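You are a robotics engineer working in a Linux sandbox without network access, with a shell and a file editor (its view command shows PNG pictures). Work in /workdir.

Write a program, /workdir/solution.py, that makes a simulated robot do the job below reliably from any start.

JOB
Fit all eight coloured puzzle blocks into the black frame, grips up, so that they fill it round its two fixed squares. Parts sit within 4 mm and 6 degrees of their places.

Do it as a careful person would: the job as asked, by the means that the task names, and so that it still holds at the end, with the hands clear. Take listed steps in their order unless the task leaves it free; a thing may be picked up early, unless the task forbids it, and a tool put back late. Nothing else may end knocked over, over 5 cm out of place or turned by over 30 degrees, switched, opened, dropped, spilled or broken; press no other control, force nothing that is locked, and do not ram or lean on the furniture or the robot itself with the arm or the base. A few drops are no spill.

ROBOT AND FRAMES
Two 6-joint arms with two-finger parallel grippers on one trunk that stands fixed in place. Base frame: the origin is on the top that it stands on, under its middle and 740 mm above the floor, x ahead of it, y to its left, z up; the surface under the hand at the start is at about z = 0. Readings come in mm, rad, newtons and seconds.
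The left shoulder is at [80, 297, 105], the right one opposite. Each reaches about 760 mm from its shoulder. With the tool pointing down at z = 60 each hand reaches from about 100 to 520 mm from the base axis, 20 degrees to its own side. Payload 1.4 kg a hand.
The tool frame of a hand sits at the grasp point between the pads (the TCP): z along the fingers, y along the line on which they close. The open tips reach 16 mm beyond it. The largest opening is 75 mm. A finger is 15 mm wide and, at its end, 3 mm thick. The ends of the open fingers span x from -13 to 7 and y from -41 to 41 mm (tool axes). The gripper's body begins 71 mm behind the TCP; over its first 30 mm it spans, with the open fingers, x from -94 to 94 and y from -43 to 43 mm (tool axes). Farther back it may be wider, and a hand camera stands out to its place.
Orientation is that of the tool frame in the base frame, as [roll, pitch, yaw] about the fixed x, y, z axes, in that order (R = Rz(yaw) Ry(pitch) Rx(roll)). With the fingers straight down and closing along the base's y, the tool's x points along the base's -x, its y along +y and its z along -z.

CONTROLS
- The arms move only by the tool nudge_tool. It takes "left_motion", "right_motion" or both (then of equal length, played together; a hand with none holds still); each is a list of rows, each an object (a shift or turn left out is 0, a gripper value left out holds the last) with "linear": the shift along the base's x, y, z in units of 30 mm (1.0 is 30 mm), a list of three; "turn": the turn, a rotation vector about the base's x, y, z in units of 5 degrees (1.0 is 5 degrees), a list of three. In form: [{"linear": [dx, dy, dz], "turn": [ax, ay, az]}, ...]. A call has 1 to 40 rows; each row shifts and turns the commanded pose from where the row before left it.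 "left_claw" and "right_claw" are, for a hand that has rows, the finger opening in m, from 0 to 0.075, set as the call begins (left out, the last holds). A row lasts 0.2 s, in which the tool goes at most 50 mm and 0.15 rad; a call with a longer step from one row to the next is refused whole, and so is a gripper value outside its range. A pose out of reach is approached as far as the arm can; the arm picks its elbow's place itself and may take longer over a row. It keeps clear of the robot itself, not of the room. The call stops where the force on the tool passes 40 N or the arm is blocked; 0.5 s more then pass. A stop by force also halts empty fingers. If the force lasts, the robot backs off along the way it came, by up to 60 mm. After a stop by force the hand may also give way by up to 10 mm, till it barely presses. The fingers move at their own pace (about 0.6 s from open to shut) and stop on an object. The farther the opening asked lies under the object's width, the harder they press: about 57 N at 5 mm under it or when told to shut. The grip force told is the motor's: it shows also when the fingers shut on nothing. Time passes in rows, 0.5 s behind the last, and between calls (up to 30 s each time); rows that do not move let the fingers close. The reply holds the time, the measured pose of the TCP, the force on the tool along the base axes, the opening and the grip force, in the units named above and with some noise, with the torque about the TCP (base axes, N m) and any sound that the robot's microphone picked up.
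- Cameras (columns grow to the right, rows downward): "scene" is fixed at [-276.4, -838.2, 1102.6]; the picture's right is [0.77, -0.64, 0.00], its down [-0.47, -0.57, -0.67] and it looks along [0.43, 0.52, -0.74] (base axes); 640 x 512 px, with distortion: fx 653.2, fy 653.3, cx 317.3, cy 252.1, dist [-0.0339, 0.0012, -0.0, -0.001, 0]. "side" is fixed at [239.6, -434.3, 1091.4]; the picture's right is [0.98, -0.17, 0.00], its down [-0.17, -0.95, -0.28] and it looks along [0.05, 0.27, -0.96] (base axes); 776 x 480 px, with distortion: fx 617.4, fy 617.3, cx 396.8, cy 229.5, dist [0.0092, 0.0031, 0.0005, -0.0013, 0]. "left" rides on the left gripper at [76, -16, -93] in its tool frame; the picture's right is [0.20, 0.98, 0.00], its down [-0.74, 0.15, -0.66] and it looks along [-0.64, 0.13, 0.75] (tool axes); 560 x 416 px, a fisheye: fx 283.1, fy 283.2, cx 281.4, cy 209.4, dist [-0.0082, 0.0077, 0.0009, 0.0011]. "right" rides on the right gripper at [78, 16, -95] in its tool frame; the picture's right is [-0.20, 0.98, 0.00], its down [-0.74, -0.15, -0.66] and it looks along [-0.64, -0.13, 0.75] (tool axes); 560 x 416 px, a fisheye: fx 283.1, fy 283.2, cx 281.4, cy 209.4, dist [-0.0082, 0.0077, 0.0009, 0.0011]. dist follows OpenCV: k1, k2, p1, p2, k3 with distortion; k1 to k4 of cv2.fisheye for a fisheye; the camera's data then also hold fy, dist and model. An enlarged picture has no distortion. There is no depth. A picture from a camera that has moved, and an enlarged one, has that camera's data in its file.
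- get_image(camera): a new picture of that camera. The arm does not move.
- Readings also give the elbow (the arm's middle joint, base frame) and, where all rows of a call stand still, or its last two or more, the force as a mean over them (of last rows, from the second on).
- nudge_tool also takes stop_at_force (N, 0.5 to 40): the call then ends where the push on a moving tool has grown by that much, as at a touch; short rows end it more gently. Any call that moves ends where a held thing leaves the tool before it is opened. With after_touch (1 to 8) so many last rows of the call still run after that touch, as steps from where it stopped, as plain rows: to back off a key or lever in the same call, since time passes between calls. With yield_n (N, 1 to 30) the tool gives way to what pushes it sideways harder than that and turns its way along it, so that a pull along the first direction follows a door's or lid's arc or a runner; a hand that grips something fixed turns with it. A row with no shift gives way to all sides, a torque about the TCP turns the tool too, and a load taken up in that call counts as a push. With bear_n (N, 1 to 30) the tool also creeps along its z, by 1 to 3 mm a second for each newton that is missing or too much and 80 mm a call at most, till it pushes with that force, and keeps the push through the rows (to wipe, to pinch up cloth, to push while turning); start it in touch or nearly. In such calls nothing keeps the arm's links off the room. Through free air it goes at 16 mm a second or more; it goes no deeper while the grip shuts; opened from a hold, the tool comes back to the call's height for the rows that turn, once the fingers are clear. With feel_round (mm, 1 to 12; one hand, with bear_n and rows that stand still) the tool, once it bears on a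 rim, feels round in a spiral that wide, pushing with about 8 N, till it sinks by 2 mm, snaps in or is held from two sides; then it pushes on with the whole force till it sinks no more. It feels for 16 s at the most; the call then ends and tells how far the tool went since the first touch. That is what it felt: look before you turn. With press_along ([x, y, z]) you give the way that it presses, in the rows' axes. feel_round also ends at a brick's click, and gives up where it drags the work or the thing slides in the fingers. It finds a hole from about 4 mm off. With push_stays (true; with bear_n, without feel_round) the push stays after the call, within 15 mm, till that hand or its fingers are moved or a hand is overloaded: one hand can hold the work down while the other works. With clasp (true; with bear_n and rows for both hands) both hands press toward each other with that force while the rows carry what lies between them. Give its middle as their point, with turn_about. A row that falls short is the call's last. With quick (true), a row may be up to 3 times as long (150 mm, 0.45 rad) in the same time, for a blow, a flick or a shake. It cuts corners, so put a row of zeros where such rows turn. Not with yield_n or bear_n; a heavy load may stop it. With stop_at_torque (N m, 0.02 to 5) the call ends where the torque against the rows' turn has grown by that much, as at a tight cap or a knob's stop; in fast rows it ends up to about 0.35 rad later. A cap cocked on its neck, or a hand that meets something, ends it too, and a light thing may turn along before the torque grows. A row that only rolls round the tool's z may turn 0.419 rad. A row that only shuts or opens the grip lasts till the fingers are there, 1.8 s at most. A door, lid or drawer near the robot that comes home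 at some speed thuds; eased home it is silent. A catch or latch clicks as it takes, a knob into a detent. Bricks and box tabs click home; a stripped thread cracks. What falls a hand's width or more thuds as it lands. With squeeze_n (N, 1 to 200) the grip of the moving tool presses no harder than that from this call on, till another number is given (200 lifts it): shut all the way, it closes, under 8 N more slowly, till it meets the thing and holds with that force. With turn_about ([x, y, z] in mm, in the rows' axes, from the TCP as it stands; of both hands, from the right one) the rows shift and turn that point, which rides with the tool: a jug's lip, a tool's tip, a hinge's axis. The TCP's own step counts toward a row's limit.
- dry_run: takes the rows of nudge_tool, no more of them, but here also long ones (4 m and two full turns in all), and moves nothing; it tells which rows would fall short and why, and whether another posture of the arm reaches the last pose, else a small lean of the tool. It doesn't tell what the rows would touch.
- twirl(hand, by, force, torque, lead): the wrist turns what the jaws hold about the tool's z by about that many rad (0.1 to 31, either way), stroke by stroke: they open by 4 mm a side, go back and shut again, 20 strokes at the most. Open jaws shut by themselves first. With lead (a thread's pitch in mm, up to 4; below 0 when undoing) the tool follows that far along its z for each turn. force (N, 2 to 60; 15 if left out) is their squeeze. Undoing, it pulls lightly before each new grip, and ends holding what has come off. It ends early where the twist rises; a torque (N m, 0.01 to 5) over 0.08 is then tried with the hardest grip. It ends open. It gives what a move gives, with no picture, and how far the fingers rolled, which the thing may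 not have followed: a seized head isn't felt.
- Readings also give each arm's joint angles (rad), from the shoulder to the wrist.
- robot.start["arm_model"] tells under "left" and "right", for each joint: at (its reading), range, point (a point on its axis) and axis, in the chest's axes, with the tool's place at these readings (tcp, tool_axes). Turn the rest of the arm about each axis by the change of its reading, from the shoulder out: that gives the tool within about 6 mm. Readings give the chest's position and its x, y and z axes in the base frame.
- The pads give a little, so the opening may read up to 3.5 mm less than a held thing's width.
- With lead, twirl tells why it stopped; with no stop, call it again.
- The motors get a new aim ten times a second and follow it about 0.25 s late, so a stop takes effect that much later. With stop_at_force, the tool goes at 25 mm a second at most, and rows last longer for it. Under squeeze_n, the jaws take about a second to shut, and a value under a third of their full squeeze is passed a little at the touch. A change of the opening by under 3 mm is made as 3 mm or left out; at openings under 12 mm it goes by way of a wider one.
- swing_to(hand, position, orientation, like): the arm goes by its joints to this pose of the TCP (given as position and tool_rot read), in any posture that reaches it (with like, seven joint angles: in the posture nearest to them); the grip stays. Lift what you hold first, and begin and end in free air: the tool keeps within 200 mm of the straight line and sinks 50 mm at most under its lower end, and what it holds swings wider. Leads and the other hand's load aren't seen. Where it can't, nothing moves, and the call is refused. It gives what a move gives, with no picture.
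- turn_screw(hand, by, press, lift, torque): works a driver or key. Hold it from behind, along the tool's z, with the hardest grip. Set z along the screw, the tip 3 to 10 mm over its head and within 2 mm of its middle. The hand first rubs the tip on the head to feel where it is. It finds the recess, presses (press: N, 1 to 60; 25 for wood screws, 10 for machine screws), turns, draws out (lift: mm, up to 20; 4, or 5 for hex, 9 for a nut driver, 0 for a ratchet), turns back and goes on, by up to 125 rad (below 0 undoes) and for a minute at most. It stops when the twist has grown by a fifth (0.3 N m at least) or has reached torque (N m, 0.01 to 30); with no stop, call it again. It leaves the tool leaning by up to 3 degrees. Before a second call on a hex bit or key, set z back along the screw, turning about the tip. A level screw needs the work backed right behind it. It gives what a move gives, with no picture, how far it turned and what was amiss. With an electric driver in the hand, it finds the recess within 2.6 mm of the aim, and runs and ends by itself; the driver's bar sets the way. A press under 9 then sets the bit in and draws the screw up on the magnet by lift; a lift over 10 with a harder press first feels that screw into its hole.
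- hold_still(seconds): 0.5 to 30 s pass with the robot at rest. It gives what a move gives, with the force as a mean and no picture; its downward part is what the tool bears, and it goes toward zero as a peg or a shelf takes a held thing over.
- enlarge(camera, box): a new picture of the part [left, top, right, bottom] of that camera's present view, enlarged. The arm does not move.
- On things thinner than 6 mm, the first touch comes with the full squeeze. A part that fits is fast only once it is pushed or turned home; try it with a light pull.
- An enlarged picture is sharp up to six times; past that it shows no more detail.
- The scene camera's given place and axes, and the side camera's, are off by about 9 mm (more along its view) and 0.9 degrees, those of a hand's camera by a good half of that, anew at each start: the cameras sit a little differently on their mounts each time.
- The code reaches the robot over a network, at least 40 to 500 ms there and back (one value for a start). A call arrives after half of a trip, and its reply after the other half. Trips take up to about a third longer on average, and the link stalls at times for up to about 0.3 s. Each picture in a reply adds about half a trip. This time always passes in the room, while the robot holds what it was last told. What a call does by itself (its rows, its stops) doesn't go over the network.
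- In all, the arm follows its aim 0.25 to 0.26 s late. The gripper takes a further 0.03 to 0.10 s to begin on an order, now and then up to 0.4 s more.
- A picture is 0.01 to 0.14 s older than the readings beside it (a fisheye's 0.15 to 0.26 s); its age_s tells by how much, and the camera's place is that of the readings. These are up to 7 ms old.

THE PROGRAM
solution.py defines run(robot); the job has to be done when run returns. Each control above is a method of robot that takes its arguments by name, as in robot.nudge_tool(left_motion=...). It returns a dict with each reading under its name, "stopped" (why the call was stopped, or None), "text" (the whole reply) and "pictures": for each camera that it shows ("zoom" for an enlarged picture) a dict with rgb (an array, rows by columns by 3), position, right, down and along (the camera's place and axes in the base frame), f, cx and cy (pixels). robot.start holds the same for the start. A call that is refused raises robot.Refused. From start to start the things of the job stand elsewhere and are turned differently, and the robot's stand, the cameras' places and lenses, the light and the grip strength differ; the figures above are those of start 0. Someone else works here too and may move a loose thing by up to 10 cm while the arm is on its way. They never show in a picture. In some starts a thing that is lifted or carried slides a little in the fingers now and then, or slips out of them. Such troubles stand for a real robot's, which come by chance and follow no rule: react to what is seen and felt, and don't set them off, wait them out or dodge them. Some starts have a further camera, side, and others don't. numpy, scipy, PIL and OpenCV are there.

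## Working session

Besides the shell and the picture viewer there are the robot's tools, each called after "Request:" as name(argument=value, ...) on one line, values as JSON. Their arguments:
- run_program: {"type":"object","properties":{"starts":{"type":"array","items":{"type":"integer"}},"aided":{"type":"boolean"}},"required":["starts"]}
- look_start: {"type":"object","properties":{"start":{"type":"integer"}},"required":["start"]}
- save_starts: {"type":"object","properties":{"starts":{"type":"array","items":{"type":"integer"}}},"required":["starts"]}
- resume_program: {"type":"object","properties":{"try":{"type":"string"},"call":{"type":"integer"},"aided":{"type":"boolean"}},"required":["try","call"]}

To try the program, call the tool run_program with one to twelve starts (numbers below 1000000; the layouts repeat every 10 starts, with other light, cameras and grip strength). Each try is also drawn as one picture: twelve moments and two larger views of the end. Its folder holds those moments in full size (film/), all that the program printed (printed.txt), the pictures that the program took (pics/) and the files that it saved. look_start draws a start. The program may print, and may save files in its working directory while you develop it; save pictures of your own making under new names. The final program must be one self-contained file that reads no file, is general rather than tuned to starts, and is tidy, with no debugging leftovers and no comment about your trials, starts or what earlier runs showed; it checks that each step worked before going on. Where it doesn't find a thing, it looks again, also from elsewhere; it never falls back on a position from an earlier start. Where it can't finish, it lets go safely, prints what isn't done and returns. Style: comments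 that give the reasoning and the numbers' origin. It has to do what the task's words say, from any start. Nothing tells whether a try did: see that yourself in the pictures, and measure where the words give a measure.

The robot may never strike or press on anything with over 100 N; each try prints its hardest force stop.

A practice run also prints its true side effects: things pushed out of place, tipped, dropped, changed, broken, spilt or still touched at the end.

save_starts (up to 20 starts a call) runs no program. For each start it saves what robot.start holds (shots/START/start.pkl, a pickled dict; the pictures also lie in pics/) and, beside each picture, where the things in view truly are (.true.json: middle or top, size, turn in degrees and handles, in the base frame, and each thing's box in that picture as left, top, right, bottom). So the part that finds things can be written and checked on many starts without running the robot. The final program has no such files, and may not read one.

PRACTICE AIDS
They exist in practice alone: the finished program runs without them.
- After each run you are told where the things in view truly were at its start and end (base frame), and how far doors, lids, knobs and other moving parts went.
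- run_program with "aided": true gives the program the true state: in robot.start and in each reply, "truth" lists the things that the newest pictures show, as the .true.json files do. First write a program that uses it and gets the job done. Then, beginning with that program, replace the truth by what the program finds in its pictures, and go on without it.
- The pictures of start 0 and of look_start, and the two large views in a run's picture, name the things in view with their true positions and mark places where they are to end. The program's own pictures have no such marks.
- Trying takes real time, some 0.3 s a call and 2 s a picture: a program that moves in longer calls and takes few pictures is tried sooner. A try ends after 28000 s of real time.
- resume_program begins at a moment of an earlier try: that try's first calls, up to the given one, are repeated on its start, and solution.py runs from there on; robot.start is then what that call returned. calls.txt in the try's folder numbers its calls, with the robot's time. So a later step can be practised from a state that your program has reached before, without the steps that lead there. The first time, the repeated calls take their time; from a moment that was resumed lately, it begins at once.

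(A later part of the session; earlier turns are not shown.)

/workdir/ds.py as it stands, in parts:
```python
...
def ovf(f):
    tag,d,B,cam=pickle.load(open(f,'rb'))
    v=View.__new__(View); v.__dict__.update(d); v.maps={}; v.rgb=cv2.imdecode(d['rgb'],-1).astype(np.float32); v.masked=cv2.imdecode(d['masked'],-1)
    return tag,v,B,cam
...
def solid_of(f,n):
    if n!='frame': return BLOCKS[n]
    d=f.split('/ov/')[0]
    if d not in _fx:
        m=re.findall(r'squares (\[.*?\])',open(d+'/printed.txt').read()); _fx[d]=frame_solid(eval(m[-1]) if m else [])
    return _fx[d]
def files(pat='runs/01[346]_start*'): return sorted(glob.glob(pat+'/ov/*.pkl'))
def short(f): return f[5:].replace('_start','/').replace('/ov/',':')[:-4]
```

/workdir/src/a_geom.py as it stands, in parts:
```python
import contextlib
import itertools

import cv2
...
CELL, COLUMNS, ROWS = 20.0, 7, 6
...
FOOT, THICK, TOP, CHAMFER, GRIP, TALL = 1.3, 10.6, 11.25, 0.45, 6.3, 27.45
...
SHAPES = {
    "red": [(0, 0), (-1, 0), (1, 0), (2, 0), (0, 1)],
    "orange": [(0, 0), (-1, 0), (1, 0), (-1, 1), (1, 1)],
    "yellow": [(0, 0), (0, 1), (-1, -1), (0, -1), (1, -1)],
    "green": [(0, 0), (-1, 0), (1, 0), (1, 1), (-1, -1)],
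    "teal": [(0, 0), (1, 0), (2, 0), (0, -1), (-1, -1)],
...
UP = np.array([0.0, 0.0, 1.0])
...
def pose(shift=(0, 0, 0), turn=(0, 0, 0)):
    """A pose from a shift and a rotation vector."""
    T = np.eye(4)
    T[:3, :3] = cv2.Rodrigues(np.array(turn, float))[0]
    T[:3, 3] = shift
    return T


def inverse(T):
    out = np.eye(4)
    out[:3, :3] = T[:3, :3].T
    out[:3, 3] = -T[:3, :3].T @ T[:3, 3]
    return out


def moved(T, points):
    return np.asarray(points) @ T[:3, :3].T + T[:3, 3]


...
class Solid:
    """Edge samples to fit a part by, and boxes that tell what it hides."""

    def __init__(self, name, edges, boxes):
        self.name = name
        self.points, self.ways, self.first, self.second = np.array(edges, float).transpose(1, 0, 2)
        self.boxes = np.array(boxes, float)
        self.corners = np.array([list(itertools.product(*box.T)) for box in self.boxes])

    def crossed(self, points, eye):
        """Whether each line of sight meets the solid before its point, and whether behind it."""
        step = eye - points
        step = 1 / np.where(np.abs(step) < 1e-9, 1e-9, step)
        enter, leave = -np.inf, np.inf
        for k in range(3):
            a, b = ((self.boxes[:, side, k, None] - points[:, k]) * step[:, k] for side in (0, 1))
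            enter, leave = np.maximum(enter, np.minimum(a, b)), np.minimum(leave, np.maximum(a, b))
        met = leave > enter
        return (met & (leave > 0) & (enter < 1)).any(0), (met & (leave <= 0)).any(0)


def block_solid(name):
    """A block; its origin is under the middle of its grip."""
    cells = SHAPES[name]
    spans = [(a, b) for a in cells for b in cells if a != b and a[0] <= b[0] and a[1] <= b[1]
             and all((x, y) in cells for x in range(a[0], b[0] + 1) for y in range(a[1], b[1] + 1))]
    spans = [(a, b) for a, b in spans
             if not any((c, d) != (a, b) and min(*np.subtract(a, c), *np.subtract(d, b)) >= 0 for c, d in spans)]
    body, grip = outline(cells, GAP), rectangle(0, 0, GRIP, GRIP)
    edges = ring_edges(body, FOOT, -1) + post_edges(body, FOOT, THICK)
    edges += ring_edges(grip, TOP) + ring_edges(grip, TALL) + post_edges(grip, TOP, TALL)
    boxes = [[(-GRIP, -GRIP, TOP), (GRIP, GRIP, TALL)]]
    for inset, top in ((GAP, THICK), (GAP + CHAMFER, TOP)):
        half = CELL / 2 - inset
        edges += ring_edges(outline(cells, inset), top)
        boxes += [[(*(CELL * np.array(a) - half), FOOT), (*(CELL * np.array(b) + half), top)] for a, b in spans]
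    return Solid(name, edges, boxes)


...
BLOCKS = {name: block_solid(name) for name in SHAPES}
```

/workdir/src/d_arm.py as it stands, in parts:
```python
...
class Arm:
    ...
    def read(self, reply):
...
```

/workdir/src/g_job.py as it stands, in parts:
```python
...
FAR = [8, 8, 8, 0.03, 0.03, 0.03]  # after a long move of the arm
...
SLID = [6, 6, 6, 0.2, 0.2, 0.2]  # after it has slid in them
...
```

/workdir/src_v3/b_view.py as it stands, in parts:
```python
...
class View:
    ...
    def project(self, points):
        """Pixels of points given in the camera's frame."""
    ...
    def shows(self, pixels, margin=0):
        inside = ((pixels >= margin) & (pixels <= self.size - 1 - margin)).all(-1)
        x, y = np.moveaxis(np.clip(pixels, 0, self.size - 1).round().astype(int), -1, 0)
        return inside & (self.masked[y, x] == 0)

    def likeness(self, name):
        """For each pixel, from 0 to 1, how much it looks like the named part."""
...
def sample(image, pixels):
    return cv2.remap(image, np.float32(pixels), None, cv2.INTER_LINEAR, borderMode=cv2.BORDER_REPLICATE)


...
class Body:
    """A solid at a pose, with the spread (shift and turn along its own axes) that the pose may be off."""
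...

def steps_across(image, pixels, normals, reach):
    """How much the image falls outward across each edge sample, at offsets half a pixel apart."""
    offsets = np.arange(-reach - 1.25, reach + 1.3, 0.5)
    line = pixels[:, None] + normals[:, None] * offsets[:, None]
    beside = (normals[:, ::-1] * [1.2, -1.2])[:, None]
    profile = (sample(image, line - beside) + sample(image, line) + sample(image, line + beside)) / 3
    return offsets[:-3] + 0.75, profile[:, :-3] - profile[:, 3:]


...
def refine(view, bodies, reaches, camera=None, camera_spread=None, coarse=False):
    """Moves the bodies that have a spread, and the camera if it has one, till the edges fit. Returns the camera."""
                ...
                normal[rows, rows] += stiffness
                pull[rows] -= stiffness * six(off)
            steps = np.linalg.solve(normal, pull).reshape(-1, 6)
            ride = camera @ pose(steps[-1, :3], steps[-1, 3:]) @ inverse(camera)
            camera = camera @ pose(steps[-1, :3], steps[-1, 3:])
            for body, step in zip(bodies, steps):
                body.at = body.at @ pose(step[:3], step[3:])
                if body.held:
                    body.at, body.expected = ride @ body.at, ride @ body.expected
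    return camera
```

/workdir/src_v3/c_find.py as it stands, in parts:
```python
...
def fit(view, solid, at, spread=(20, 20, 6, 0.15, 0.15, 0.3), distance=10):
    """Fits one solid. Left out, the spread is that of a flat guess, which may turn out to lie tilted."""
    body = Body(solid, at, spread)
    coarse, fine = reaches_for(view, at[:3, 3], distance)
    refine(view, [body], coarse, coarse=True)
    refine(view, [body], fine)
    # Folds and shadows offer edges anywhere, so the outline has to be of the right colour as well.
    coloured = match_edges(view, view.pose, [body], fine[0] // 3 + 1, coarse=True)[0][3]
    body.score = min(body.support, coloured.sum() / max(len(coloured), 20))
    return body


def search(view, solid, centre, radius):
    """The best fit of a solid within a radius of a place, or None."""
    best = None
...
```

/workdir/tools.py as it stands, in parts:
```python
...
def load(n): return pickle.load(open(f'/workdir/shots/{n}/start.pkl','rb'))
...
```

```bash
cd /workdir && sed -n 1,260p src/g_job.py
```

```text
# ---------------------------------------------------------------- the job
WIDE, AJAR = 75, 32  # mm: the fingers' opening to look between them, and to pass over a grip
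CARRY = 52  # mm over the board: a carried block's underside clears the grips in the frame by 18 mm
GATE = THICK - 2  # mm over the frame's floor: here a sinking block's chamfers have passed those round its hole
SEATED = 3.5  # mm: no corner of a seated block is farther from its place; that leaves it under 6 degrees, too
LOOKOUT = 150  # mm: the hand's height for looking round, with the fingertips above the T-shirts
# How far a pose may be off along and about its axes (mm, rad):
FAR = [8, 8, 8, 0.03, 0.03, 0.03]  # after a long move of the arm
NEAR = [3, 3, 3, 0.007, 0.007, 0.01]  # after a short one
GRIPPED = [2, 2, 2, 0.01, 0.01, 0.02]  # after the fingers have shut on it, or let it go
STEADY = [0.3, 0.3, 0.3, 0.003, 0.003, 0.003]  # while they hold it
SLID = [6, 6, 6, 0.2, 0.2, 0.2]  # after it has slid in them
RESTING = [0.3, 0.3, 0.02, 0.0005, 0.0005, 0.008]  # while it lies in the frame, where others may nudge it


class Setback(Exception):
    """A step did not work; the block has to be looked for afresh."""


def note(*words):
    pass


class Job:
    def __init__(self, robot):
        self.robot = robot
        self.arm = Arm(robot, "right")
        self.model = self.arm.model
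        self.eye = Eye(robot, self.arm)
        self.site = self.puzzle = None  # the frame's pose as the arm's readings place it, and its layout
        self.loose, self.placed = {}, {}  # blocks' poses: in the base frame, and in the frame's
        self.held = None  # the held block's pose in the tool's frame
        self.missed = {name: [] for name in BLOCKS}  # the tool's poses with which a block was not taken
        self.troubles = Setback, Stopped, robot.Refused

    # ------------------------------------------------------------ looking
    def viewpoint(self, point, turn=0.0):
        """A pose from which the camera sees a point beyond or between the fingertips."""
        radius, bearing = self.model.radius(point), self.model.bearing(point)
        for lean, back in ((0, 0), (10, 20), (20, 45), (30, 70), (35, 100), (40, 140), (40, 220), (40, 300)):
            goal = pointing(self.model.at(max(radius - back, 150), bearing, LOOKOUT), bearing + turn, np.radians(lean))
            if self.strain(goal) < 0.4:
                return goal
        raise Setback("it is out of reach")

    def rounds(self):
        """Poses from which the hand's camera sees all that the arm can reach."""
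        for radius, bearings in ((330, (15, -20, 50, -55)), (170, (-20, 30, 70))):
            for bearing in np.radians(bearings):
                yield pointing(self.model.at(radius, bearing, LOOKOUT + 20), bearing, 0.2)

    def travel(self, goal):
        self.arm.go(goal, WIDE if self.held is None else None)

    def overviews(self):
        yield View(self.robot.get_image(camera="scene")["pictures"]["scene"])
        for goal in self.rounds():
            self.travel(goal)
            yield self.eye.look()

    def hints(self, solid, last):
        """Places to look for a part: where it was last seen, then what one overview after another suggests."""
        if last is not None:
            yield last
        for view in self.overviews():
            body = search(view, solid, self.model.at(280, 0.3, 0), 500)
            if body and body.score > 0.5 and self.model.radius(body.at[:3, 3]) < 780:
                yield body.at

    def notice(self, view, centre, radius):
        """Notes where a picture plainly shows loose blocks."""
        for name, solid in BLOCKS.items():
            body = None if name in self.placed else search(view, solid, centre, radius)
            if body and body.score > 0.7:
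                self.loose[name] = body.at

    def close_look(self, solid, at, spread, twists=(0,)):
        """Fits a part, known to a few mm, in an enlarged picture. Returns its pose, or None."""
        starts = [at @ pose(turn=twist * UP) for twist in twists]
        view = self.eye.look([moved(start, solid.corners) for start in starts], margin=10 + 2 * spread[0])
        fits = [fit(view, solid, start, spread, distance) for start in starts for distance in (0, 2 * spread[0])]
        if max(body.support for body in fits) < 0.7:
            fits.append(fit(view, solid, at, SLID, 15))
        body = max(fits, key=lambda body: body.support)
        note("close", view, [body], None)
        return body.at if body.support > 0.5 and body.seen > 20 else None

    def inspections(self, solid, last):
        """Goes to look at each place where a part may be, from several sides, and gives the poses it finds."""
        for hint in self.hints(solid, last):
            for turn in (0, 0.8, -0.8):
                self.travel(self.viewpoint(hint[:3, 3], turn))
                view = self.eye.look()
                self.notice(view, hint[:3, 3], 300)
                body = search(view, solid, hint[:3, 3], 200)
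                note("inspect %.2f" % (body.score if body else 0), view, [body] if body else [], None)
                if body and body.score > 0.5:
                    hint = body.at
                    at = self.close_look(solid, hint, FAR)
                    if at is not None:
                        yield at
                elif turn:
                    break

    def prepare(self):
        """Finds where the hand's camera sits."""
        self.arm.go(pose((LOOKOUT - self.arm.tool[2, 3]) * UP) @ self.arm.tool, 50)
        for goal in [None, *self.rounds()]:
            if goal is not None:
                self.arm.go(goal, 50)
            self.arm.grip(50)
            if self.eye.calibrate():
                return self.notice(View(self.robot.start["pictures"]["scene"]), self.model.at(280, 0.3, 0), 500)
        raise Setback("the hand's camera does not show the fingertips")

    def find_frame(self):
        """Finds the frame; the first time also its two fixed squares, and so where each block belongs."""
        bare = frame_solid([])
        grid = list(itertools.product(range(COLUMNS), range(ROWS)))
        tops = np.c_[cell_centre(grid), np.full(len(grid), RIM)]
        for at in self.inspections(bare, self.site):
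            if self.puzzle:
                self.site = at @ pose(turn=np.pi * UP * (at[:3, 0] @ self.site[:3, 0] < 0))
                return
            view = self.eye.look(moved(at, bare.corners))
            pixels = view.project(moved(inverse(view.pose) @ at, tops))
            dark = sample(cv2.blur(view.likeness("frame"), (9, 9)), pixels[None])[0] * view.shows(pixels)
            fixed = [grid[i] for i in np.argsort(-dark)[:2]]
            cover = exact_cover(set(grid) - set(fixed), list(SHAPES)) if np.sort(dark)[-2] > 0.25 + np.sort(dark)[-3] else None
            note("squares", fixed, np.sort(dark)[-4:])
            if cover:
                self.site, self.puzzle = at, Puzzle(fixed, cover)
                return
        raise Setback("the frame with its two fixed squares is not to be seen")

    def find(self, name):
        for at in self.inspections(BLOCKS[name], self.loose.get(name)):
            self.loose[name] = at
            return at
        self.loose.pop(name, None)
        raise Setback("it is not to be seen")

    # ------------------------------------------------------------ choosing a hold
    def strain(self, tool):
        """How awkward a pose is: near the end of a joint, stretched, or cramped. Infinite out of reach."""
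        # The robot keeps the camera about 90 mm from the axis of the arm's base, which is 100 mm high.
        camera = (tool @ self.eye.mount)[:3, 3]
        room = np.hypot(self.model.radius(camera), max(camera[2] - 100, 0))
        joints = self.model.posture(tool) if room > 95 else None
        if joints is None:
            return np.inf
        return np.maximum([abs(joints[5]) - 1.6, 0.95 - joints[2], 2 * (joints[3] - 1.35), (115 - room) / 40], 0).sum()

    def misgiving(self, name, tool):
        """Counts the tries with much the same pose of the tool in which a block was not taken."""
        return sum(np.linalg.norm(six(inverse(tool) @ other) * [1, 1, 1, 100, 100, 100]) < 30 for other in self.missed[name])

    def clearance(self, name, points):
        """The least distance, seen from above, from some points to the frame and to other blocks."""
        points = np.reshape(points, (-1, 3))
        out = np.abs(moved(inverse(self.site), points)[:, :2]) - self.puzzle.solid.boxes.max((0, 1))[:2]
        least = np.linalg.norm(np.maximum(out, 0), axis=1).min()
        for other, at in self.loose.items():
            if other != name:
                cells = moved(at, np.c_[CELL * np.array(SHAPES[other]), np.zeros(5)])
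                least = min(least, np.linalg.norm(points[:, None, :2] - cells[:, :2], axis=2).min() - 0.7 * CELL)
        return least

    def camera_is_clear(self, name, block, hold):
        """A hand that leans far carries its camera low. The camera's case reaches 18 mm from its lens."""
        camera = (block @ hold @ self.eye.mount)[:3, 3]
        # A block that lies flat shows what is level better than the arm's readings do.
        level = block if tilt_of(block) < 0.12 else pose(block[:3, 3])
        beside_board = (np.abs(moved(inverse(self.site), block[:3, 3])[:2]) > BOARD).any()
        height = moved(inverse(level), camera)[2] - 18 - BOARD_Z * beside_board
        return height > TALL + 15 or (height > 4 and self.clearance(name, camera) > 35)

    def direct_hold(self, name, block):
        """The best hold with which a block can be taken and then put in its place, or None."""
        place, best, cheapest = self.site @ self.puzzle.places[name], None, 1.5
        middle = np.r_[np.mean(SHAPES[name], 0), 0]
        for lean, quarters in itertools.product(np.radians([0, 6, 12, 18]), range(4)):
            hold = hold_pose(quarters * np.pi / 2, lean)
            # The fingers hide what lies beyond them, so the block's bulk is best toward the camera.
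            cost = 2 * lean - 0.2 * middle @ hold[:3, 0] + self.misgiving(name, block @ hold)
            for at in (block, place):
                cost += self.strain(at @ hold) if cost < cheapest else np.inf
            if cost < cheapest and self.camera_is_clear(name, block, hold):
                best, cheapest = hold, cost
        return best

    def rough_hold(self, name, block):
        """The best hold with which a block can be taken at all, if need be by its grip's corners."""
        best, cheapest = None, np.inf
        for twist, lean, quarters in itertools.product(np.radians([0, -12, 12, -24, 24, -35, 35, 45]),
                                                       np.radians([*range(0, 40, 4), *range(40, 70, 2), -8, -16, -24, -32]), range(4)):
            hold, cost = hold_pose(quarters * np.pi / 2 + twist, lean), abs(lean) + abs(twist)
            if cost < cheapest and self.camera_is_clear(name, block, hold):
                cost += 2 * self.strain(block @ hold) + 0.5 * self.misgiving(name, block @ hold)
                if cost < cheapest:
                    best, cheapest = hold, cost
        if best is None:
            raise Setback("it is out of reach")
        note("rough", six(best) * [1, 1, 1, 57, 57, 57], np.degrees(np.pi - tilt_of(best)), self.model.posture(block @ best))
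        return best

    def choose_hold(self, name, block):
        """A hold for the block, and whether it will do for putting it in its place."""
        hold = self.direct_hold(name, block)
        return (self.rough_hold(name, block), False) if hold is None else (hold, True)

    def free_spot(self, name):
        """The tool's pose for setting the held block down on the board, where a better hold can be had."""
        cells = np.c_[CELL * np.array(SHAPES[name]), np.zeros(5)]
        here = (self.arm.tool @ self.held)[:3, 3]
        # A block that hangs too far askew is set down as if it hung straight; it then tips flat.
        for hold in (inverse(self.held), hold_pose(yaw_of(inverse(self.held) @ pointing(0, 0, 0)), 0)):
            spots = []
            for x, y, yaw in itertools.product(range(-280, 281, 20), range(-80, 81, 20), np.radians(range(0, 360, 15))):
                at = self.site @ pose([x, y, BOARD_Z - FLOOR_Z], yaw * UP)
                if abs(x) > 120 and 220 < self.model.radius(at[:3, 3]) < 440:
                    ahead = np.cos(yaw_of(at @ hold @ pointing(0, 0, 0)) - self.model.bearing(at[:3, 3]))
                    spots.append((np.linalg.norm(at[:3, 3] - here) - 60 * ahead, at))
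            spots.sort(key=lambda spot: spot[0])
            for room, (_, at) in itertools.product((50, 35, 22), spots):
                if (self.clearance(name, moved(at, cells)) > room and self.camera_is_clear(name, at, hold)
                        and self.strain(at @ hold) < 0.1 and self.direct_hold(name, at) is not None):
                    return at @ hold
        raise Setback("there is no free spot to set it down")

    # ------------------------------------------------------------ taking and setting down
    def take(self, name, block):
        """Closes in on a block's grip, looking again at each stage, and lifts it. Tells whether the hold is direct."""
        arm, spread, height, strain, missed = self.arm, FAR, 35, -np.inf, self.missed[name]
        for _ in range(6):
            if height == 35 and (spread is FAR or self.strain(block @ hold) > strain + 0.05):
                hold, direct = self.choose_hold(name, block)
                strain = self.strain(block @ hold)
                note("BLOCK", name, six(block), direct, np.degrees(np.pi - tilt_of(hold)), self.model.posture(block @ hold))
                aimed = block @ hold
            arm.go(self.model.raised(block @ hold, height), AJAR, pace=20 if spread is FAR else 6)
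            block = self.close_look(BLOCKS[name], block, spread)
            if block is None:
                raise Setback("it is no longer where it was")
            self.loose[name], spread = block, NEAR
            off = np.abs(six(inverse(arm.tool) @ self.model.raised(block @ hold, height)))
            note("take", height, off * [1, 1, 1, 57, 57, 57])
            if height < 35 and (off < [7, 5, 9, 0.06, 0.06, 0.06]).all():
                break
            # At the edge of the reach, a few mm more call for another hold.
            if height == 35 and (off < [15, 12, 20, 0.15, 0.15, 0.15]).all() and self.strain(block @ hold) <= strain + 0.05:
                arm.anchor()
                height = 7
        else:
            missed.append(aimed)
            raise Setback("the hand does not get over its grip")
        missed.append(aimed)  # till the fingers have it
        arm.inch(block @ hold, PAD)
```

```bash
cd /workdir && sed -n 260,500p src/g_job.py; cat ds.py; cat t27.py; ls runs
```

```text
        arm.inch(block @ hold, PAD)
        note("at grip", six(inverse(block @ hold) @ arm.tool) * [1, 1, 1, 57, 57, 57])
        if np.linalg.norm(moved(arm.tool, PAD) - moved(block @ hold, PAD)) > 4:
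            raise Setback("the fingers do not get to its grip")
        held = inverse(arm.tool) @ block
        arm.grip(0)
        note("gripped", arm.opening)
        if not 8 < arm.opening < 18.3:  # the grip's diagonal is 17.8 mm, the body's least width 19.2
            raise Setback("the fingers missed its grip")
        self.held = held
        missed.clear()
        arm.go(self.model.raised(arm.tool, CARRY), pace=10)
        self.check_hold(name)
        return direct

    def check_hold(self, name):
        """Measures how the block sits in the fingers; they may have turned it square to themselves."""
        twist = (yaw_of(inverse(self.held) @ pointing(0, 0, 0)) + np.pi / 4) % (np.pi / 2) - np.pi / 4
        shares = np.linspace(0, 1, 1 + int(abs(twist) / 0.15))
        at = self.close_look(BLOCKS[name], self.arm.tool @ self.held, GRIPPED, twist * shares)
        if at is None or self.arm.opening < 8:
            raise Setback("it is not as it should be in the fingers")
        note("held", six(inverse(self.held) @ inverse(self.arm.tool) @ at) * [1, 1, 1, 57, 57, 57])
        self.held = inverse(self.arm.tool) @ at

    def let_go(self, name):
        self.loose[name] = self.arm.tool @ self.held
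        self.held = None
        self.arm.grip(AJAR)
        self.arm.go(self.model.raised(self.arm.tool, 45), pace=10)

    def set_down(self, name):
        """Puts the held block on a free spot."""
        goal = self.free_spot(name)
        self.arm.go(self.model.raised(goal, CARRY))
        self.arm.go(self.model.tipped(goal, 25), pace=8)
        self.touch_down()
        self.let_go(name)

    def touch_down(self):
        """Lowers the held block till the arm's readings show that it follows no more."""
        for _ in range(12):
            if not self.arm.inch(self.model.tipped(self.arm.tool, -20), PAD):
                return
        raise Setback("it found nothing to stand on")

    # ------------------------------------------------------------ fitting
    def sight(self, name=None, spread=NEAR, margin=22):
        """Fits the frame, the placed blocks and the held one in one picture of a block's place, or of all places."""
        arm = self.arm
        corners = (moved(self.puzzle.places[name], BLOCKS[name].corners) if name else self.puzzle.solid.corners)
        rim = np.array(list(itertools.product((-margin, margin), (-margin, margin), [0])))
        points = moved(self.site, corners.reshape(-1, 1, 3) + rim).reshape(-1, 3)
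        fixed = [Body(self.puzzle.solid, np.eye(4)), *(Body(BLOCKS[other], at) for other, at in self.placed.items())]
        own = [] if self.held is None else [Body(BLOCKS[name], self.in_frame(), held=True)]
        for body in own:
            points = np.r_[points, moved(self.site @ body.at, body.solid.corners).reshape(-1, 3)]
        view = self.eye.look(points, margin=4)
        coarse, fine = reaches_for(view, points.mean(0), 2 * spread[0])
        camera = refine(view, fixed + own, coarse, inverse(self.site) @ view.pose, spread, coarse=True)
        for body in fixed[1:] + own:
            body.spread = STEADY if body.held else GRIPPED if name in (None, body.solid.name) else RESTING
        camera = refine(view, fixed + own, fine, camera, NEAR)
        note("sight", view, fixed + own, camera)
        if sum(body.matched for body in fixed) < 0.45 * sum(body.seen for body in fixed):
            raise Setback("the frame is not where it was expected")
        self.site = view.pose @ inverse(camera)
        self.placed.update({body.solid.name: body.at for body in fixed[1:] if body.support > 0.5})
        for body in own:
            self.held = inverse(arm.tool) @ self.site @ body.at
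            if body.support < 0.65:
                self.check_hold(name)
        return fixed[1:]

    def in_frame(self):
        """The held block's pose in the frame."""
        return inverse(self.site) @ self.arm.tool @ self.held

    def aim_at(self, name, height):
        """The tool's pose that holds the block over the middle of the room left for it, and the block's middle."""
        at = self.puzzle.shifted(name, self.puzzle.best_offset(name, self.placed), height)
        goal = self.site @ at @ inverse(self.held)
        if goal[2, 2] > -0.85 or self.model.solve(goal, self.arm.joints, 0.04)[1] > 2 and self.model.posture(goal) is None:
            raise Setback("it has turned too far in the fingers")
        return goal, moved(self.held, np.r_[np.mean(SHAPES[name], 0) * CELL, 0])

    def report(self, word, name):
        at, target = self.in_frame(), self.puzzle.best_offset(name, self.placed)
        note(word, name, (self.puzzle.offset(name, at) - target) * [1, 1, 57], "z", moved(at, np.r_[np.mean(SHAPES[name], 0) * CELL, 0])[2], "tilt", np.degrees(tilt_of(at)),
             "target", target * [1, 1, 57], self.puzzle.room(name, self.puzzle.shifted(name, target, 0), self.placed))

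    def line_up(self, name):
        """Holds the block 3 mm over its hole, so that the shoulder joint alone will sink it through the chamfers."""
        arm, far = self.arm, True
        for _ in range(6):
            if far:
                # Sinking tips the block; it starts tipped back, to be level when it is two thirds in.
                arm.go(self.model.tipped(self.aim_at(name, 4)[0], TOP - 1), pace=6)
            else:
                arm.inch(*self.aim_at(name, GATE), lower=False)
            self.sight(name)
            turns = np.abs(self.model.fine_turns(*self.aim_at(name, GATE), arm.joints))
            self.report("gate %s" % (turns * 1000), name)
            if (turns[3:] < [0.0025, 0.003, 0.009]).all():  # half a millimetre at the block's ends
                return
            far = turns[3:5].max() > 0.03

    def sink(self, name):
        """Lowers the lined-up block to the frame's floor. Tells whether it got there."""
        self.arm.inch(*self.aim_at(name, GATE - 1))
        self.report("entered", name)
        if self.in_frame()[2, 3] < GATE + 1:
            self.arm.inch(*self.aim_at(name, -1))
        self.sight(name)
        self.report("floor", name)
        return moved(self.in_frame(), np.r_[np.mean(SHAPES[name], 0) * CELL, 0])[2] < 2.5

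    def fit_in(self, name):
        self.arm.go(self.model.raised(self.aim_at(name, 0)[0], CARRY - 5))
        self.sight(name, FAR, margin=45)
        self.arm.anchor()
        self.arm.go(self.model.raised(self.aim_at(name, 0)[0], TALL + 5), pace=6)
        self.sight(name, margin=30)
        for _ in range(5):
            self.line_up(name)
            if self.sink(name):
                break
        else:
            raise Setback("it does not go in")
        at = self.in_frame()
        self.let_go(name)
        self.count_in(name, at)
        self.check_seats(name)

    def distance_from_place(self, name, at):
        corners = BLOCKS[name].corners
        return np.abs(moved(at, corners) - moved(self.puzzle.places[name], corners)).max()

    def count_in(self, name, at):
        self.loose.pop(name, None)
        self.placed[name] = self.puzzle.shifted(name, self.puzzle.offset(name, at), 0)

    def check_seats(self, name=None, spread=NEAR):
        """Looks whether a block, or each one, sits in its place; one that does not counts as loose again."""
        amiss = []
        for body in self.sight(name, spread, margin=50 if name else 5):
            other = body.solid.name
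            if name in (None, other):
                note("seat", other, body.support, body.at[2, 3], np.degrees(tilt_of(body.at)), "|", *(f"{n[:3]} {self.puzzle.offset(n, T) * [1, 1, 57]}" for n, T in self.placed.items() if name or n == other))
                if body.support > 0.5 and self.distance_from_place(other, body.at) < SEATED:
                    self.count_in(other, body.at)
                else:
                    self.loose[other] = self.site @ self.placed.pop(other)
                    amiss.append(other)
        if amiss:
            raise Setback(f"not seen in its place: {', '.join(amiss)}")

    # ------------------------------------------------------------ the whole job
    def advance(self, name):
        """Takes a block to its place or, where one hold cannot do that, to a spot from which one can."""
        block = self.find(name)
        if self.distance_from_place(name, inverse(self.site) @ block) < 20:
            self.sight(name, FAR, margin=45)
            if self.distance_from_place(name, inverse(self.site) @ block) < SEATED:
                return self.count_in(name, inverse(self.site) @ block)
        if self.take(name, block):
            self.fit_in(name)
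        else:
            self.set_down(name)

    def back_off(self, name):
        """Lifts the hand clear after a setback. A block that is still in the fingers stays there."""
        arm = self.arm
        fallen = None if self.held is None else arm.tool @ self.held
        with contextlib.suppress(*self.troubles):
            arm.grip(0 if self.held is not None else max(arm.opening, AJAR))
            arm.go(self.model.raised(arm.tool, np.clip(100 - arm.tool[2, 3], 0, CARRY)), pace=10)
            arm.anchor()
        if self.held is not None and arm.opening < 8:
            self.held, self.loose[name] = None, pose([*fallen[:2, 3], BOARD_Z])

    def give_up(self, name):
        """Leaves no block in the fingers, and the hand clear."""
        with contextlib.suppress(*self.troubles):
            if self.held is not None:
                self.set_down(name)
        with contextlib.suppress(*self.troubles):
            if self.held is not None:
                self.touch_down()
                self.let_go(name)
        self.back_off(name)

    def work(self):
        tries, name, ready, unsure, in_vain = dict.fromkeys(BLOCKS, 0), None, False, True, 0

        def urgency(other):
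            """A block is kept at for three tries; else the nearest goes first, which clears the way to the far ones."""
            return tries[other] // 3, other != name, self.model.radius(self.loose[other][:3, 3]) if other in self.loose else 1000

        while in_vain < 30:
            left = [other for other in BLOCKS if other not in self.placed and tries[other] < 9]
            try:
                if not ready:
                    self.prepare()
                    ready = True
                if unsure:
                    self.find_frame()
                    unsure = False
                if self.held is not None:
                    self.set_down(name)
                elif left:
                    name = min(left, key=urgency)
                    tries[name] += 1
                    self.advance(name)
                else:
                    self.travel(self.viewpoint(self.site[:3, 3]))
                    self.check_seats(spread=FAR)
                    break
            except self.troubles as trouble:
                print(f"Setback{f' with the {name} block' if name else ''}: {trouble}")
                self.back_off(name)
                unsure, in_vain = True, in_vain + 1
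        else:
            self.give_up(name)
        left = [other for other in BLOCKS if other not in self.placed]
        print(f"Not done: {', '.join(left)} not in the frame." if left else "All eight blocks are in the frame.")


def run(robot):
    Job(robot).work()
from dev import *
import re
def ovf(f):
    tag,d,B,cam=pickle.load(open(f,'rb'))
    v=View.__new__(View); v.__dict__.update(d); v.maps={}; v.rgb=cv2.imdecode(d['rgb'],-1).astype(np.float32); v.masked=cv2.imdecode(d['masked'],-1)
    return tag,v,B,cam
_fx={}
def solid_of(f,n):
    if n!='frame': return BLOCKS[n]
    d=f.split('/ov/')[0]
    if d not in _fx:
        m=re.findall(r'squares (\[.*?\])',open(d+'/printed.txt').read()); _fx[d]=frame_solid(eval(m[-1]) if m else [])
    return _fx[d]
def files(pat='runs/01[346]_start*'): return sorted(glob.glob(pat+'/ov/*.pkl'))
def short(f): return f[5:].replace('_start','/').replace('/ov/',':')[:-4]
from ds import *
from multiprocessing import Pool
def one(f):
    tag,v,B,cam=ovf(f); cam=v.pose if cam is None else cam
    bodies=[Body(solid_of(f,n),at) for n,at,*_ in B]; out=[]
    for b,(n,at,ex,h,s,m) in zip(bodies,B):
        if n=='frame': continue
        pts=np.array([[CELL*x+dx,CELL*y+dy,TOP+.05] for x,y in SHAPES[n] if (x,y)!=(0,0) for dx in(-5,0,5) for dy in(-5,0,5)])
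        W=moved(at,pts); px=v.project(moved(inverse(cam),W)); ok=v.shows(px)
        for o in bodies:
            back=inverse(o.at); ok&=~o.solid.crossed(moved(back,W),moved(back,cam[:3,3]))[0]
        if ok.sum()<1: out.append((short(f),tag.split()[0],n,m/max(s,1),s,0,np.nan,np.nan,np.nan)); continue
        L=v.likeness(n); g=lambda im:sample(im,px[ok][None])[0]
        out.append((short(f),tag.split()[0],n,m/max(s,1),s,ok.sum(),g(L).mean(),np.median(g(v.maps['saturation'])),np.median(g(v.maps['value']))))
    return out
with Pool(2) as p: R=sum(p.map(one,files()),[])
pickle.dump(R,open('t27.pkl','wb'))
for n in SHAPES:
    A=np.array([r[3:] for r in R if r[2]==n and r[3]>.7 and r[5]>3]); P=lambda k:np.percentile(A[:,k],[0,1,5,50,95,99,100])
    print(n,len(A),'like',P(3),'sat',P(4),'val',P(5))
print([(r[0],r[1],round(r[3],2),round(float(r[7]),2),round(float(r[8]),2)) for r in R if r[2]=='white' and r[3]>.5 and (r[7]>.2 or r[8]<.9)])
print([(r[0],r[1],r[2],round(r[3],2),int(r[5]),round(float(r[6]),2)) for r in R if r[2]!='white' and r[3]>.5 and r[6]<.8 and r[5]>3 and not r[0].startswith('016/9')])
002_start2
003_start6
004_start5
005_start15
006_start6
007_start8
008_start8
009_start1
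009_start3
009_start4
010_start1
011_start1
012_start1
013_start1
013_start4
014_start0
014_start14
014_start7
014_start8
015_start0
016_start10
016_start18
016_start2
016_start28
016_start3
016_start5
016_start6
016_start9
```

```bash
cd /workdir && cat tools.py dev.py && python3 -c "
from tools import *
import cv2,numpy as np
fs=['runs/016_start10/ov/095.jpg','runs/016_start10/ov/096.jpg','runs/016_start5/ov/134.jpg','runs/016_start5/ov/139.jpg','runs/016_start9/ov/081.jpg','runs/016_start18/ov/057.jpg']
ims=[cv2.resize(cv2.imread(f),(560,416)) for f in fs]
cv2.imwrite('view/a.png',np.vstack([np.hstack(ims[:3]),np.hstack(ims[3:])]))
"
```

```text
import pickle, json, numpy as np, cv2
def load(n): return pickle.load(open(f'/workdir/shots/{n}/start.pkl','rb'))
def truth(n):
    import glob
    out={}
    for f in glob.glob(f'/workdir/shots/{n}/pics/*.true.json'):
        for t in json.load(open(f))['things']:
            out[(t['name'],tuple(t['centre']))]=t
    return list(out.values())
def sheet(ims, cols, name, w=None):
    H=max(i.shape[0] for i in ims); W=max(i.shape[1] for i in ims)
    rows=(len(ims)+cols-1)//cols
    o=np.zeros((rows*H,cols*W,3),np.uint8)
    for k,i in enumerate(ims):
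        r,c=divmod(k,cols); o[r*H:r*H+i.shape[0],c*W:c*W+i.shape[1]]=i
    if w: o=cv2.resize(o,(w,int(o.shape[0]*w/o.shape[1])),interpolation=cv2.INTER_AREA)
    cv2.imwrite(name,o[...,::-1])
import os
os.environ['OMP_NUM_THREADS']=os.environ['OPENBLAS_NUM_THREADS']='1'
import glob, time
from tools import *
for _f in sorted(glob.glob('/workdir/src/[a-y]_*.py')): exec(compile(open(_f).read(),_f,'exec'))
np.set_printoptions(precision=3,suppress=True,linewidth=170)
def overlay(view,bodies,camera=None,z=1.5,gamma=.7):
    camera=view.pose if camera is None else camera
    im=cv2.resize((255*(view.rgb/255)**gamma).astype(np.uint8),None,fx=z,fy=z,interpolation=cv2.INTER_CUBIC)
    m=cv2.resize(view.masked,im.shape[1::-1],interpolation=cv2.INTER_NEAREST)
    cv2.drawContours(im,cv2.findContours(m,cv2.RETR_LIST,cv2.CHAIN_APPROX_NONE)[0],-1,(0,255,255),1)
    for b in bodies:
        i,px,n,rim=visible_edges(view,camera,b,bodies,0)
        for u,r in zip(px,rim): cv2.circle(im,tuple(int(round(x)) for x in (u+.5)*z-.5),1,(255,0,255) if r else (255,255,0),-1)
    return im
def ov(run,n):
    f=glob.glob(f'/workdir/runs/{run:03d}_*/ov/{n:03d}.pkl')[0]; tag,d,B,cam=pickle.load(open(f,'rb'))
    v=View.__new__(View); v.__dict__.update(d); v.maps={}; v.rgb=cv2.imdecode(d['rgb'],-1).astype(np.float32); v.masked=cv2.imdecode(d['masked'],-1)
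    return tag,v,B,cam
def fixed_of(run):
    import re
    t=open(glob.glob(f'/workdir/runs/{run:03d}_*/printed.txt')[0]).read(); m=re.findall(r'squares (\[.*?\])',t); return eval(m[-1]) if m else []
def bodies_of(run,B): return [Body(BLOCKS[n] if n!='frame' else frame_solid(fixed_of(run)),at,None,h) for n,at,ex,h,s,m in B]
def show(run,ns,z=1.5,cols=2,name='view/s.png'):
    ims=[]
    for n in ns:
        tag,v,B,cam=ov(run,n); ims.append(overlay(v,bodies_of(run,B),cam,z))
    sheet(ims,cols,name)
```

View /workdir/view/a.png

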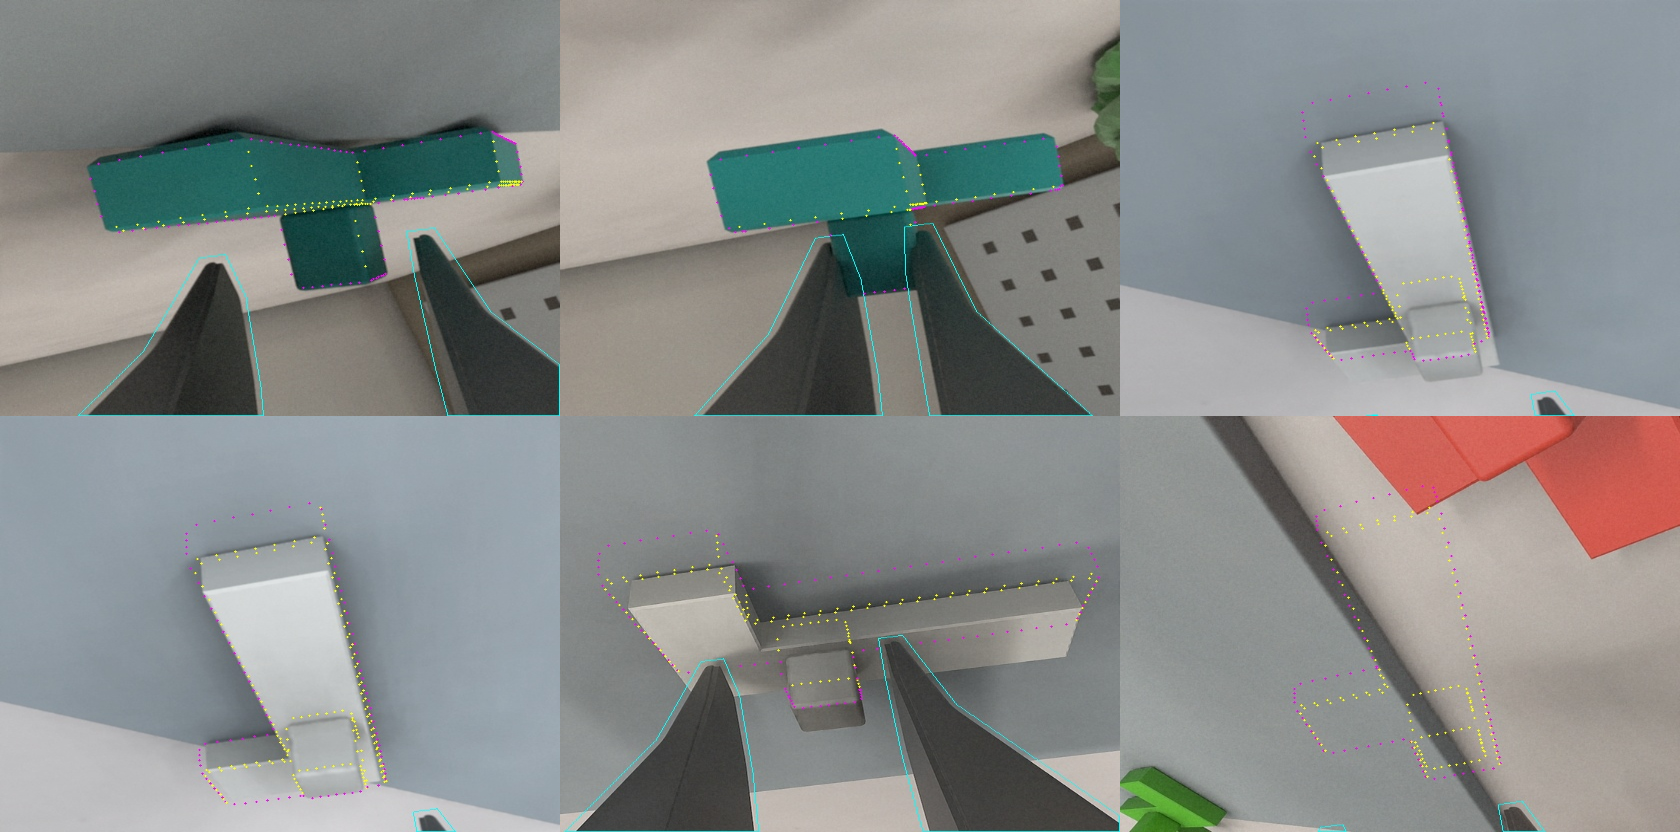

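```bash
cd /workdir && cp -r src src_v4 && python3 - <<'E'
import re
p='src/a_geom.py'; s=open(p).read()
s=s.replace('''    """Edge samples to fit a part by, and boxes that tell what it hides."""

    def __init__(self, name, edges, boxes):
        self.name = name
''','''    """Edge samples to fit a part by, boxes that tell what it hides, and points inside it that show its colour."""

    def __init__(self, name, edges, boxes, core=()):
        self.name, self.core = name, np.reshape(core, (-1, 3))
''')
s=s.replace('''    return Solid(name, edges, boxes)
''','''    core = [(CELL * x + dx, CELL * y + dy, THICK - 2) for x, y in cells for dx in (-4, 4) for dy in (-4, 4)]
    return Solid(name, edges, boxes, core)
''')
open(p,'w').write(s)
p='src/b_view.py'; s=open(p).read()
s=s.replace('''def steps_across(''','''def colour_share(view, camera, body, bodies):
    """How much of a block's inside has its colour, as far as the picture shows it."""
    points = moved(body.at, body.solid.core)
    pixels = view.project(moved(inverse(camera), points))
    shown = view.shows(pixels)
    for other in bodies:
        if other is not body:
            back = inverse(other.at)
            shown &= ~other.solid.crossed(moved(back, points), moved(back, camera[:3, 3]))[0]
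    if shown.sum() < 3:
        return 1.0
    colour = view.likeness(body.solid.name)
    if body.solid.name == "white":
        colour = (1 - view.maps["vivid"]) * (1 - view.likeness("frame"))
    return sample(colour, pixels[None, shown]).mean()


def steps_across(''')
open(p,'w').write(s)
E
cat > t27.py <<'E'
from ds import *
from multiprocessing import Pool
def one(f):
    tag,v,B,cam=ovf(f); cam=v.pose if cam is None else cam
    bodies=[Body(solid_of(f,n),at) for n,at,*_ in B]; out=[]
    for b,(n,at,ex,h,s,m) in zip(bodies,B):
        if n=='frame': continue
        out.append((short(f),tag.split()[0],n,m/max(s,1),s,float(colour_share(v,cam,b,bodies))))
    return out
with Pool(2) as p: R=sum(p.map(one,files()),[])
pickle.dump(R,open('t27.pkl','wb'))
for n in SHAPES:
    A=np.array([r[3:] for r in R if r[2]==n and r[3]>.7]); P=lambda k:np.percentile(A[:,k],[0,.3,1,5,50])
    print(n,len(A),'like',P(2))
print([(r[0],r[1],r[2],round(r[3],2),r[4],round(r[5],2)) for r in R if r[3]>.5 and r[5]<.7])
E
time python3 t27.py
```

```text
red 504 like [0.807 0.83  0.902 0.999 1.   ]
orange 696 like [0.791 0.857 0.902 0.966 1.   ]
yellow 318 like [0.769 0.857 0.946 0.98  1.   ]
green 391 like [0.75  0.892 0.935 0.967 1.   ]
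teal 391 like [0.861 0.917 0.917 0.992 1.   ]
blue 481 like [0.851 0.894 0.927 0.971 1.   ]
purple 534 like [0.    0.    0.698 0.759 0.93 ]
white 430 like [0.068 0.659 0.858 0.923 1.   ]
[('014/8:062', 'sight', 'purple', 0.88, 24, 0.7), ('016/10:088', 'sight', 'white', 1.0, 23, 0.69), ('016/10:089', 'sight', 'white', 1.0, 22, 0.65), ('016/10:090', 'sight', 'purple', 0.97, 31, 0.65), ('016/18:038', 'sight', 'purple', 0.73, 64, 0.7), ('016/9:052', 'inspect', 'white', 0.74, 136, 0.07), ('016/9:053', 'close', 'white', 0.66, 159, 0.06), ('016/9:054', 'close', 'white', 0.62, 216, 0.01), ('016/9:055', 'close', 'white', 0.61, 199, 0.01), ('016/9:056', 'close', 'white', 0.56, 189, 0.15), ('016/9:057', 'sight', 'white', 0.63, 144, 0.28), ('016/9:058', 'close', 'white', 0.53, 189, 0.27), ('016/9:059', 'sight', 'white', 0.51, 128, 0.25), ('016/9:060', 'close', 'white', 0.56, 189, 0.26), ('016/9:061', 'sight', 'white', 0.61, 142, 0.28), ('016/9:062', 'close', 'white', 0.55, 190, 0.26), ('016/9:063', 'sight', 'white', 0.62, 147, 0.27), ('016/9:064', 'close', 'white', 0.57, 190, 0.24), ('016/9:065', 'sight', 'white', 0.59, 151, 0.26), ('016/9:066', 'close', 'white', 0.56, 190, 0.26), ('016/9:067', 'sight', 'white', 0.6, 147, 0.26), ('016/9:068', 'close', 'white', 0.58, 190, 0.26), ('016/9:069', 'sight', 'white', 0.59, 149, 0.25), ('016/9:070', 'close', 'white', 0.58, 190, 0.26), ('016/9:076', 'inspect', 'white', 0.62, 157, 0.29), ('016/9:100', 'sight', 'purple', 0.53, 66, 0.0), ('016/9:101', 'sight', 'purple', 0.75, 4, 0.0), ('016/9:102', 'sight', 'purple', 1.0, 2, 0.0), ('016/9:104', 'sight', 'purple', 1.0, 6, 0.0), ('016/9:110', 'sight', 'purple', 0.68, 28, 0.0), ('016/9:111', 'sight', 'purple', 0.89, 9, 0.0), ('016/9:112', 'sight', 'purple', 0.62, 13, 0.0), ('016/9:113', 'sight', 'purple',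 0.64, 11, 0.0), ('016/9:134', 'sight', 'purple', 0.53, 126, 0.0)]
real	1m13.549s
user	2m1.615s
sys	0m9.423s
```

```bash
cd /workdir && python3 - <<'E'
p='src/b_view.py'; s=open(p).read()
s=s.replace('''                    body.at, body.expected = ride @ body.at, ride @ body.expected
    return camera
''','''                    body.at, body.expected = ride @ body.at, ride @ body.expected
    for body in bodies:
        # The blocks' edges are much alike, and an empty hole has some of them, too.
        if not coarse and colour_share(view, camera, body, bodies) < 0.45:
            body.matched = 0
    return camera
''')
s=s.replace('''    pixels = view.project(moved(inverse(camera), points))
    shown = view.shows(pixels)
    for other in bodies:
        if other is not body:
''','''    pixels = view.project(moved(inverse(camera), points))
    shown = view.shows(pixels)
    for other in bodies:
        if other is not body and shown.any():
''')
open(p,'w').write(s)
p='src/c_find.py'; s=open(p).read()
s=s.replace('''    refine(view, [body], coarse, coarse=True)
    refine(view, [body], fine)
''','''    refine(view, [body], coarse, coarse=True)
    rivals = [body]
    if solid.name == "white":
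        # Its sides are light as well, so the edge at their foot may have been taken for the top's.
        rivals.append(copy.copy(body))
        rivals[1].at = body.at @ pose((THICK - FOOT) * UP)
    for rival in rivals:
        refine(view, [rival], fine)
    body = max(rivals, key=lambda rival: rival.support)
''')
open(p,'w').write(s)
p='src/a_geom.py'; s=open(p).read()
s=s.replace("import contextlib\n","import contextlib\nimport copy\n")
open(p,'w').write(s)
E
cat > t28.py <<'E'
from ds import *
from multiprocessing import Pool
def cl(view,solid,at,spread):
    fits=[fit(view,solid,at,spread,d) for d in (0,2*spread[0])]
    if max(b.support for b in fits)<.7: fits.append(fit(view,solid,at,SLID,15))
    return max(fits,key=lambda b:b.support)
def one(f):
    tag,d,B,cam=pickle.load(open(f,'rb'))
    if tag!='close' or B[0][0]!='white': return []
    tag,v,B,cam=ovf(f); n,at,ex,h,s,m=B[0]
    b=cl(v,BLOCKS[n],ex,FAR); ref=b.at
    out=[]
    rng=np.random.default_rng(1)
    for k in range(4):
        st=ref@pose(rng.normal(size=3)*4,rng.normal(size=3)*.025)
        c=cl(v,BLOCKS[n],st,FAR); out.append((round(c.support,2),round(float(np.linalg.norm(c.at[:3,3]-ref[:3,3])),1)))
    return [(short(f),round(m/max(s,1),2),round(b.support,2),round(float(np.linalg.norm(at[:3,3]-ref[:3,3])),1),out)]
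with Pool(2) as p: R=sum(p.map(one,files()),[])
print(len(R))
for r in R:
    if r[1]<.75 or r[2]<.75 or r[3]>1.5 or any(o[1]>2 for o in r[4]): print(*r)
E
time python3 t28.py
```

```text
86
016/5:083 0.4 0.78 10.7 [(0.76, 0.1), (0.78, 0.0), (0.78, 0.0), (0.78, 0.0)]
016/5:088 0.36 0.82 10.9 [(0.77, 0.2), (0.78, 0.1), (0.83, 0.1), (0.77, 0.1)]
016/5:093 0.4 0.84 10.2 [(0.81, 0.3), (0.83, 0.1), (0.84, 0.0), (0.81, 0.2)]
016/5:114 0.43 0.8 11.2 [(0.74, 0.1), (0.8, 0.0), (0.8, 0.2), (0.75, 0.1)]
016/5:119 0.49 0.78 8.5 [(0.73, 0.3), (0.76, 0.2), (0.81, 0.1), (0.75, 0.2)]
016/5:124 0.38 0.79 10.5 [(0.72, 0.2), (0.76, 0.1), (0.8, 0.1), (0.74, 0.1)]
016/5:129 0.49 0.82 11.2 [(0.75, 0.2), (0.81, 0.2), (0.81, 0.3), (0.81, 0.0)]
016/5:134 0.36 0.8 10.1 [(0.74, 0.5), (0.8, 0.3), (0.8, 0.0), (0.76, 0.4)]
016/5:139 0.5 0.83 10.9 [(0.81, 0.2), (0.83, 0.0), (0.82, 0.1), (0.82, 0.1)]
016/9:053 0.66 0.0 0.0 [(0.0, 1.0), (0.0, 0.4), (0.0, 1.0), (0.0, 0.5)]
016/9:054 0.62 0.0 0.0 [(0.0, 0.1), (0.0, 0.5), (0.0, 0.2), (0.0, 0.1)]
016/9:055 0.61 0.0 0.3 [(0.0, 0.2), (0.0, 0.0), (0.0, 0.2), (0.0, 0.1)]
016/9:056 0.56 0.0 0.1 [(0.16, 20.9), (0.0, 0.1), (0.0, 0.1), (0.0, 0.1)]
016/9:058 0.53 0.0 0.0 [(0.0, 2.3), (0.0, 0.0), (0.0, 0.0), (0.0, 0.0)]
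016/9:060 0.56 0.0 0.0 [(0.26, 21.6), (0.0, 0.0), (0.0, 0.0), (0.0, 0.0)]
016/9:062 0.55 0.0 0.0 [(0.17, 10.9), (0.0, 0.0), (0.0, 0.0), (0.0, 0.0)]
016/9:064 0.57 0.0 0.0 [(0.2, 14.4), (0.0, 0.0), (0.0, 0.0), (0.0, 0.0)]
016/9:066 0.56 0.23 17.4 [(0.15, 15.8), (0.23, 4.5), (0.24, 37.3), (0.23, 4.1)]
016/9:068 0.58 0.25 11.4 [(0.25, 22.9), (0.31, 22.8), (0.26, 0.2), (0.0, 1.3)]
016/9:070 0.58 0.25 11.7 [(0.25, 17.8), (0.26, 23.4), (0.0, 1.1), (0.28, 0.1)]
016/9:072 0.48 0.0 0.0 [(0.0, 4.4), (0.0, 0.0), (0.0, 0.0), (0.0, 5.7)]
016/9:077 0.4 0.0 0.0 [(0.0, 2.9), (0.0, 1.2), (0.0, 6.9), (0.0, 1.9)]
016/9:081 0.39 0.86 14.1 [(0.86, 0.0), (0.86, 0.0), (0.86, 0.0), (0.85, 0.0)]
real	0m29.149s
user	0m51.456s
sys	0m0.711s
```

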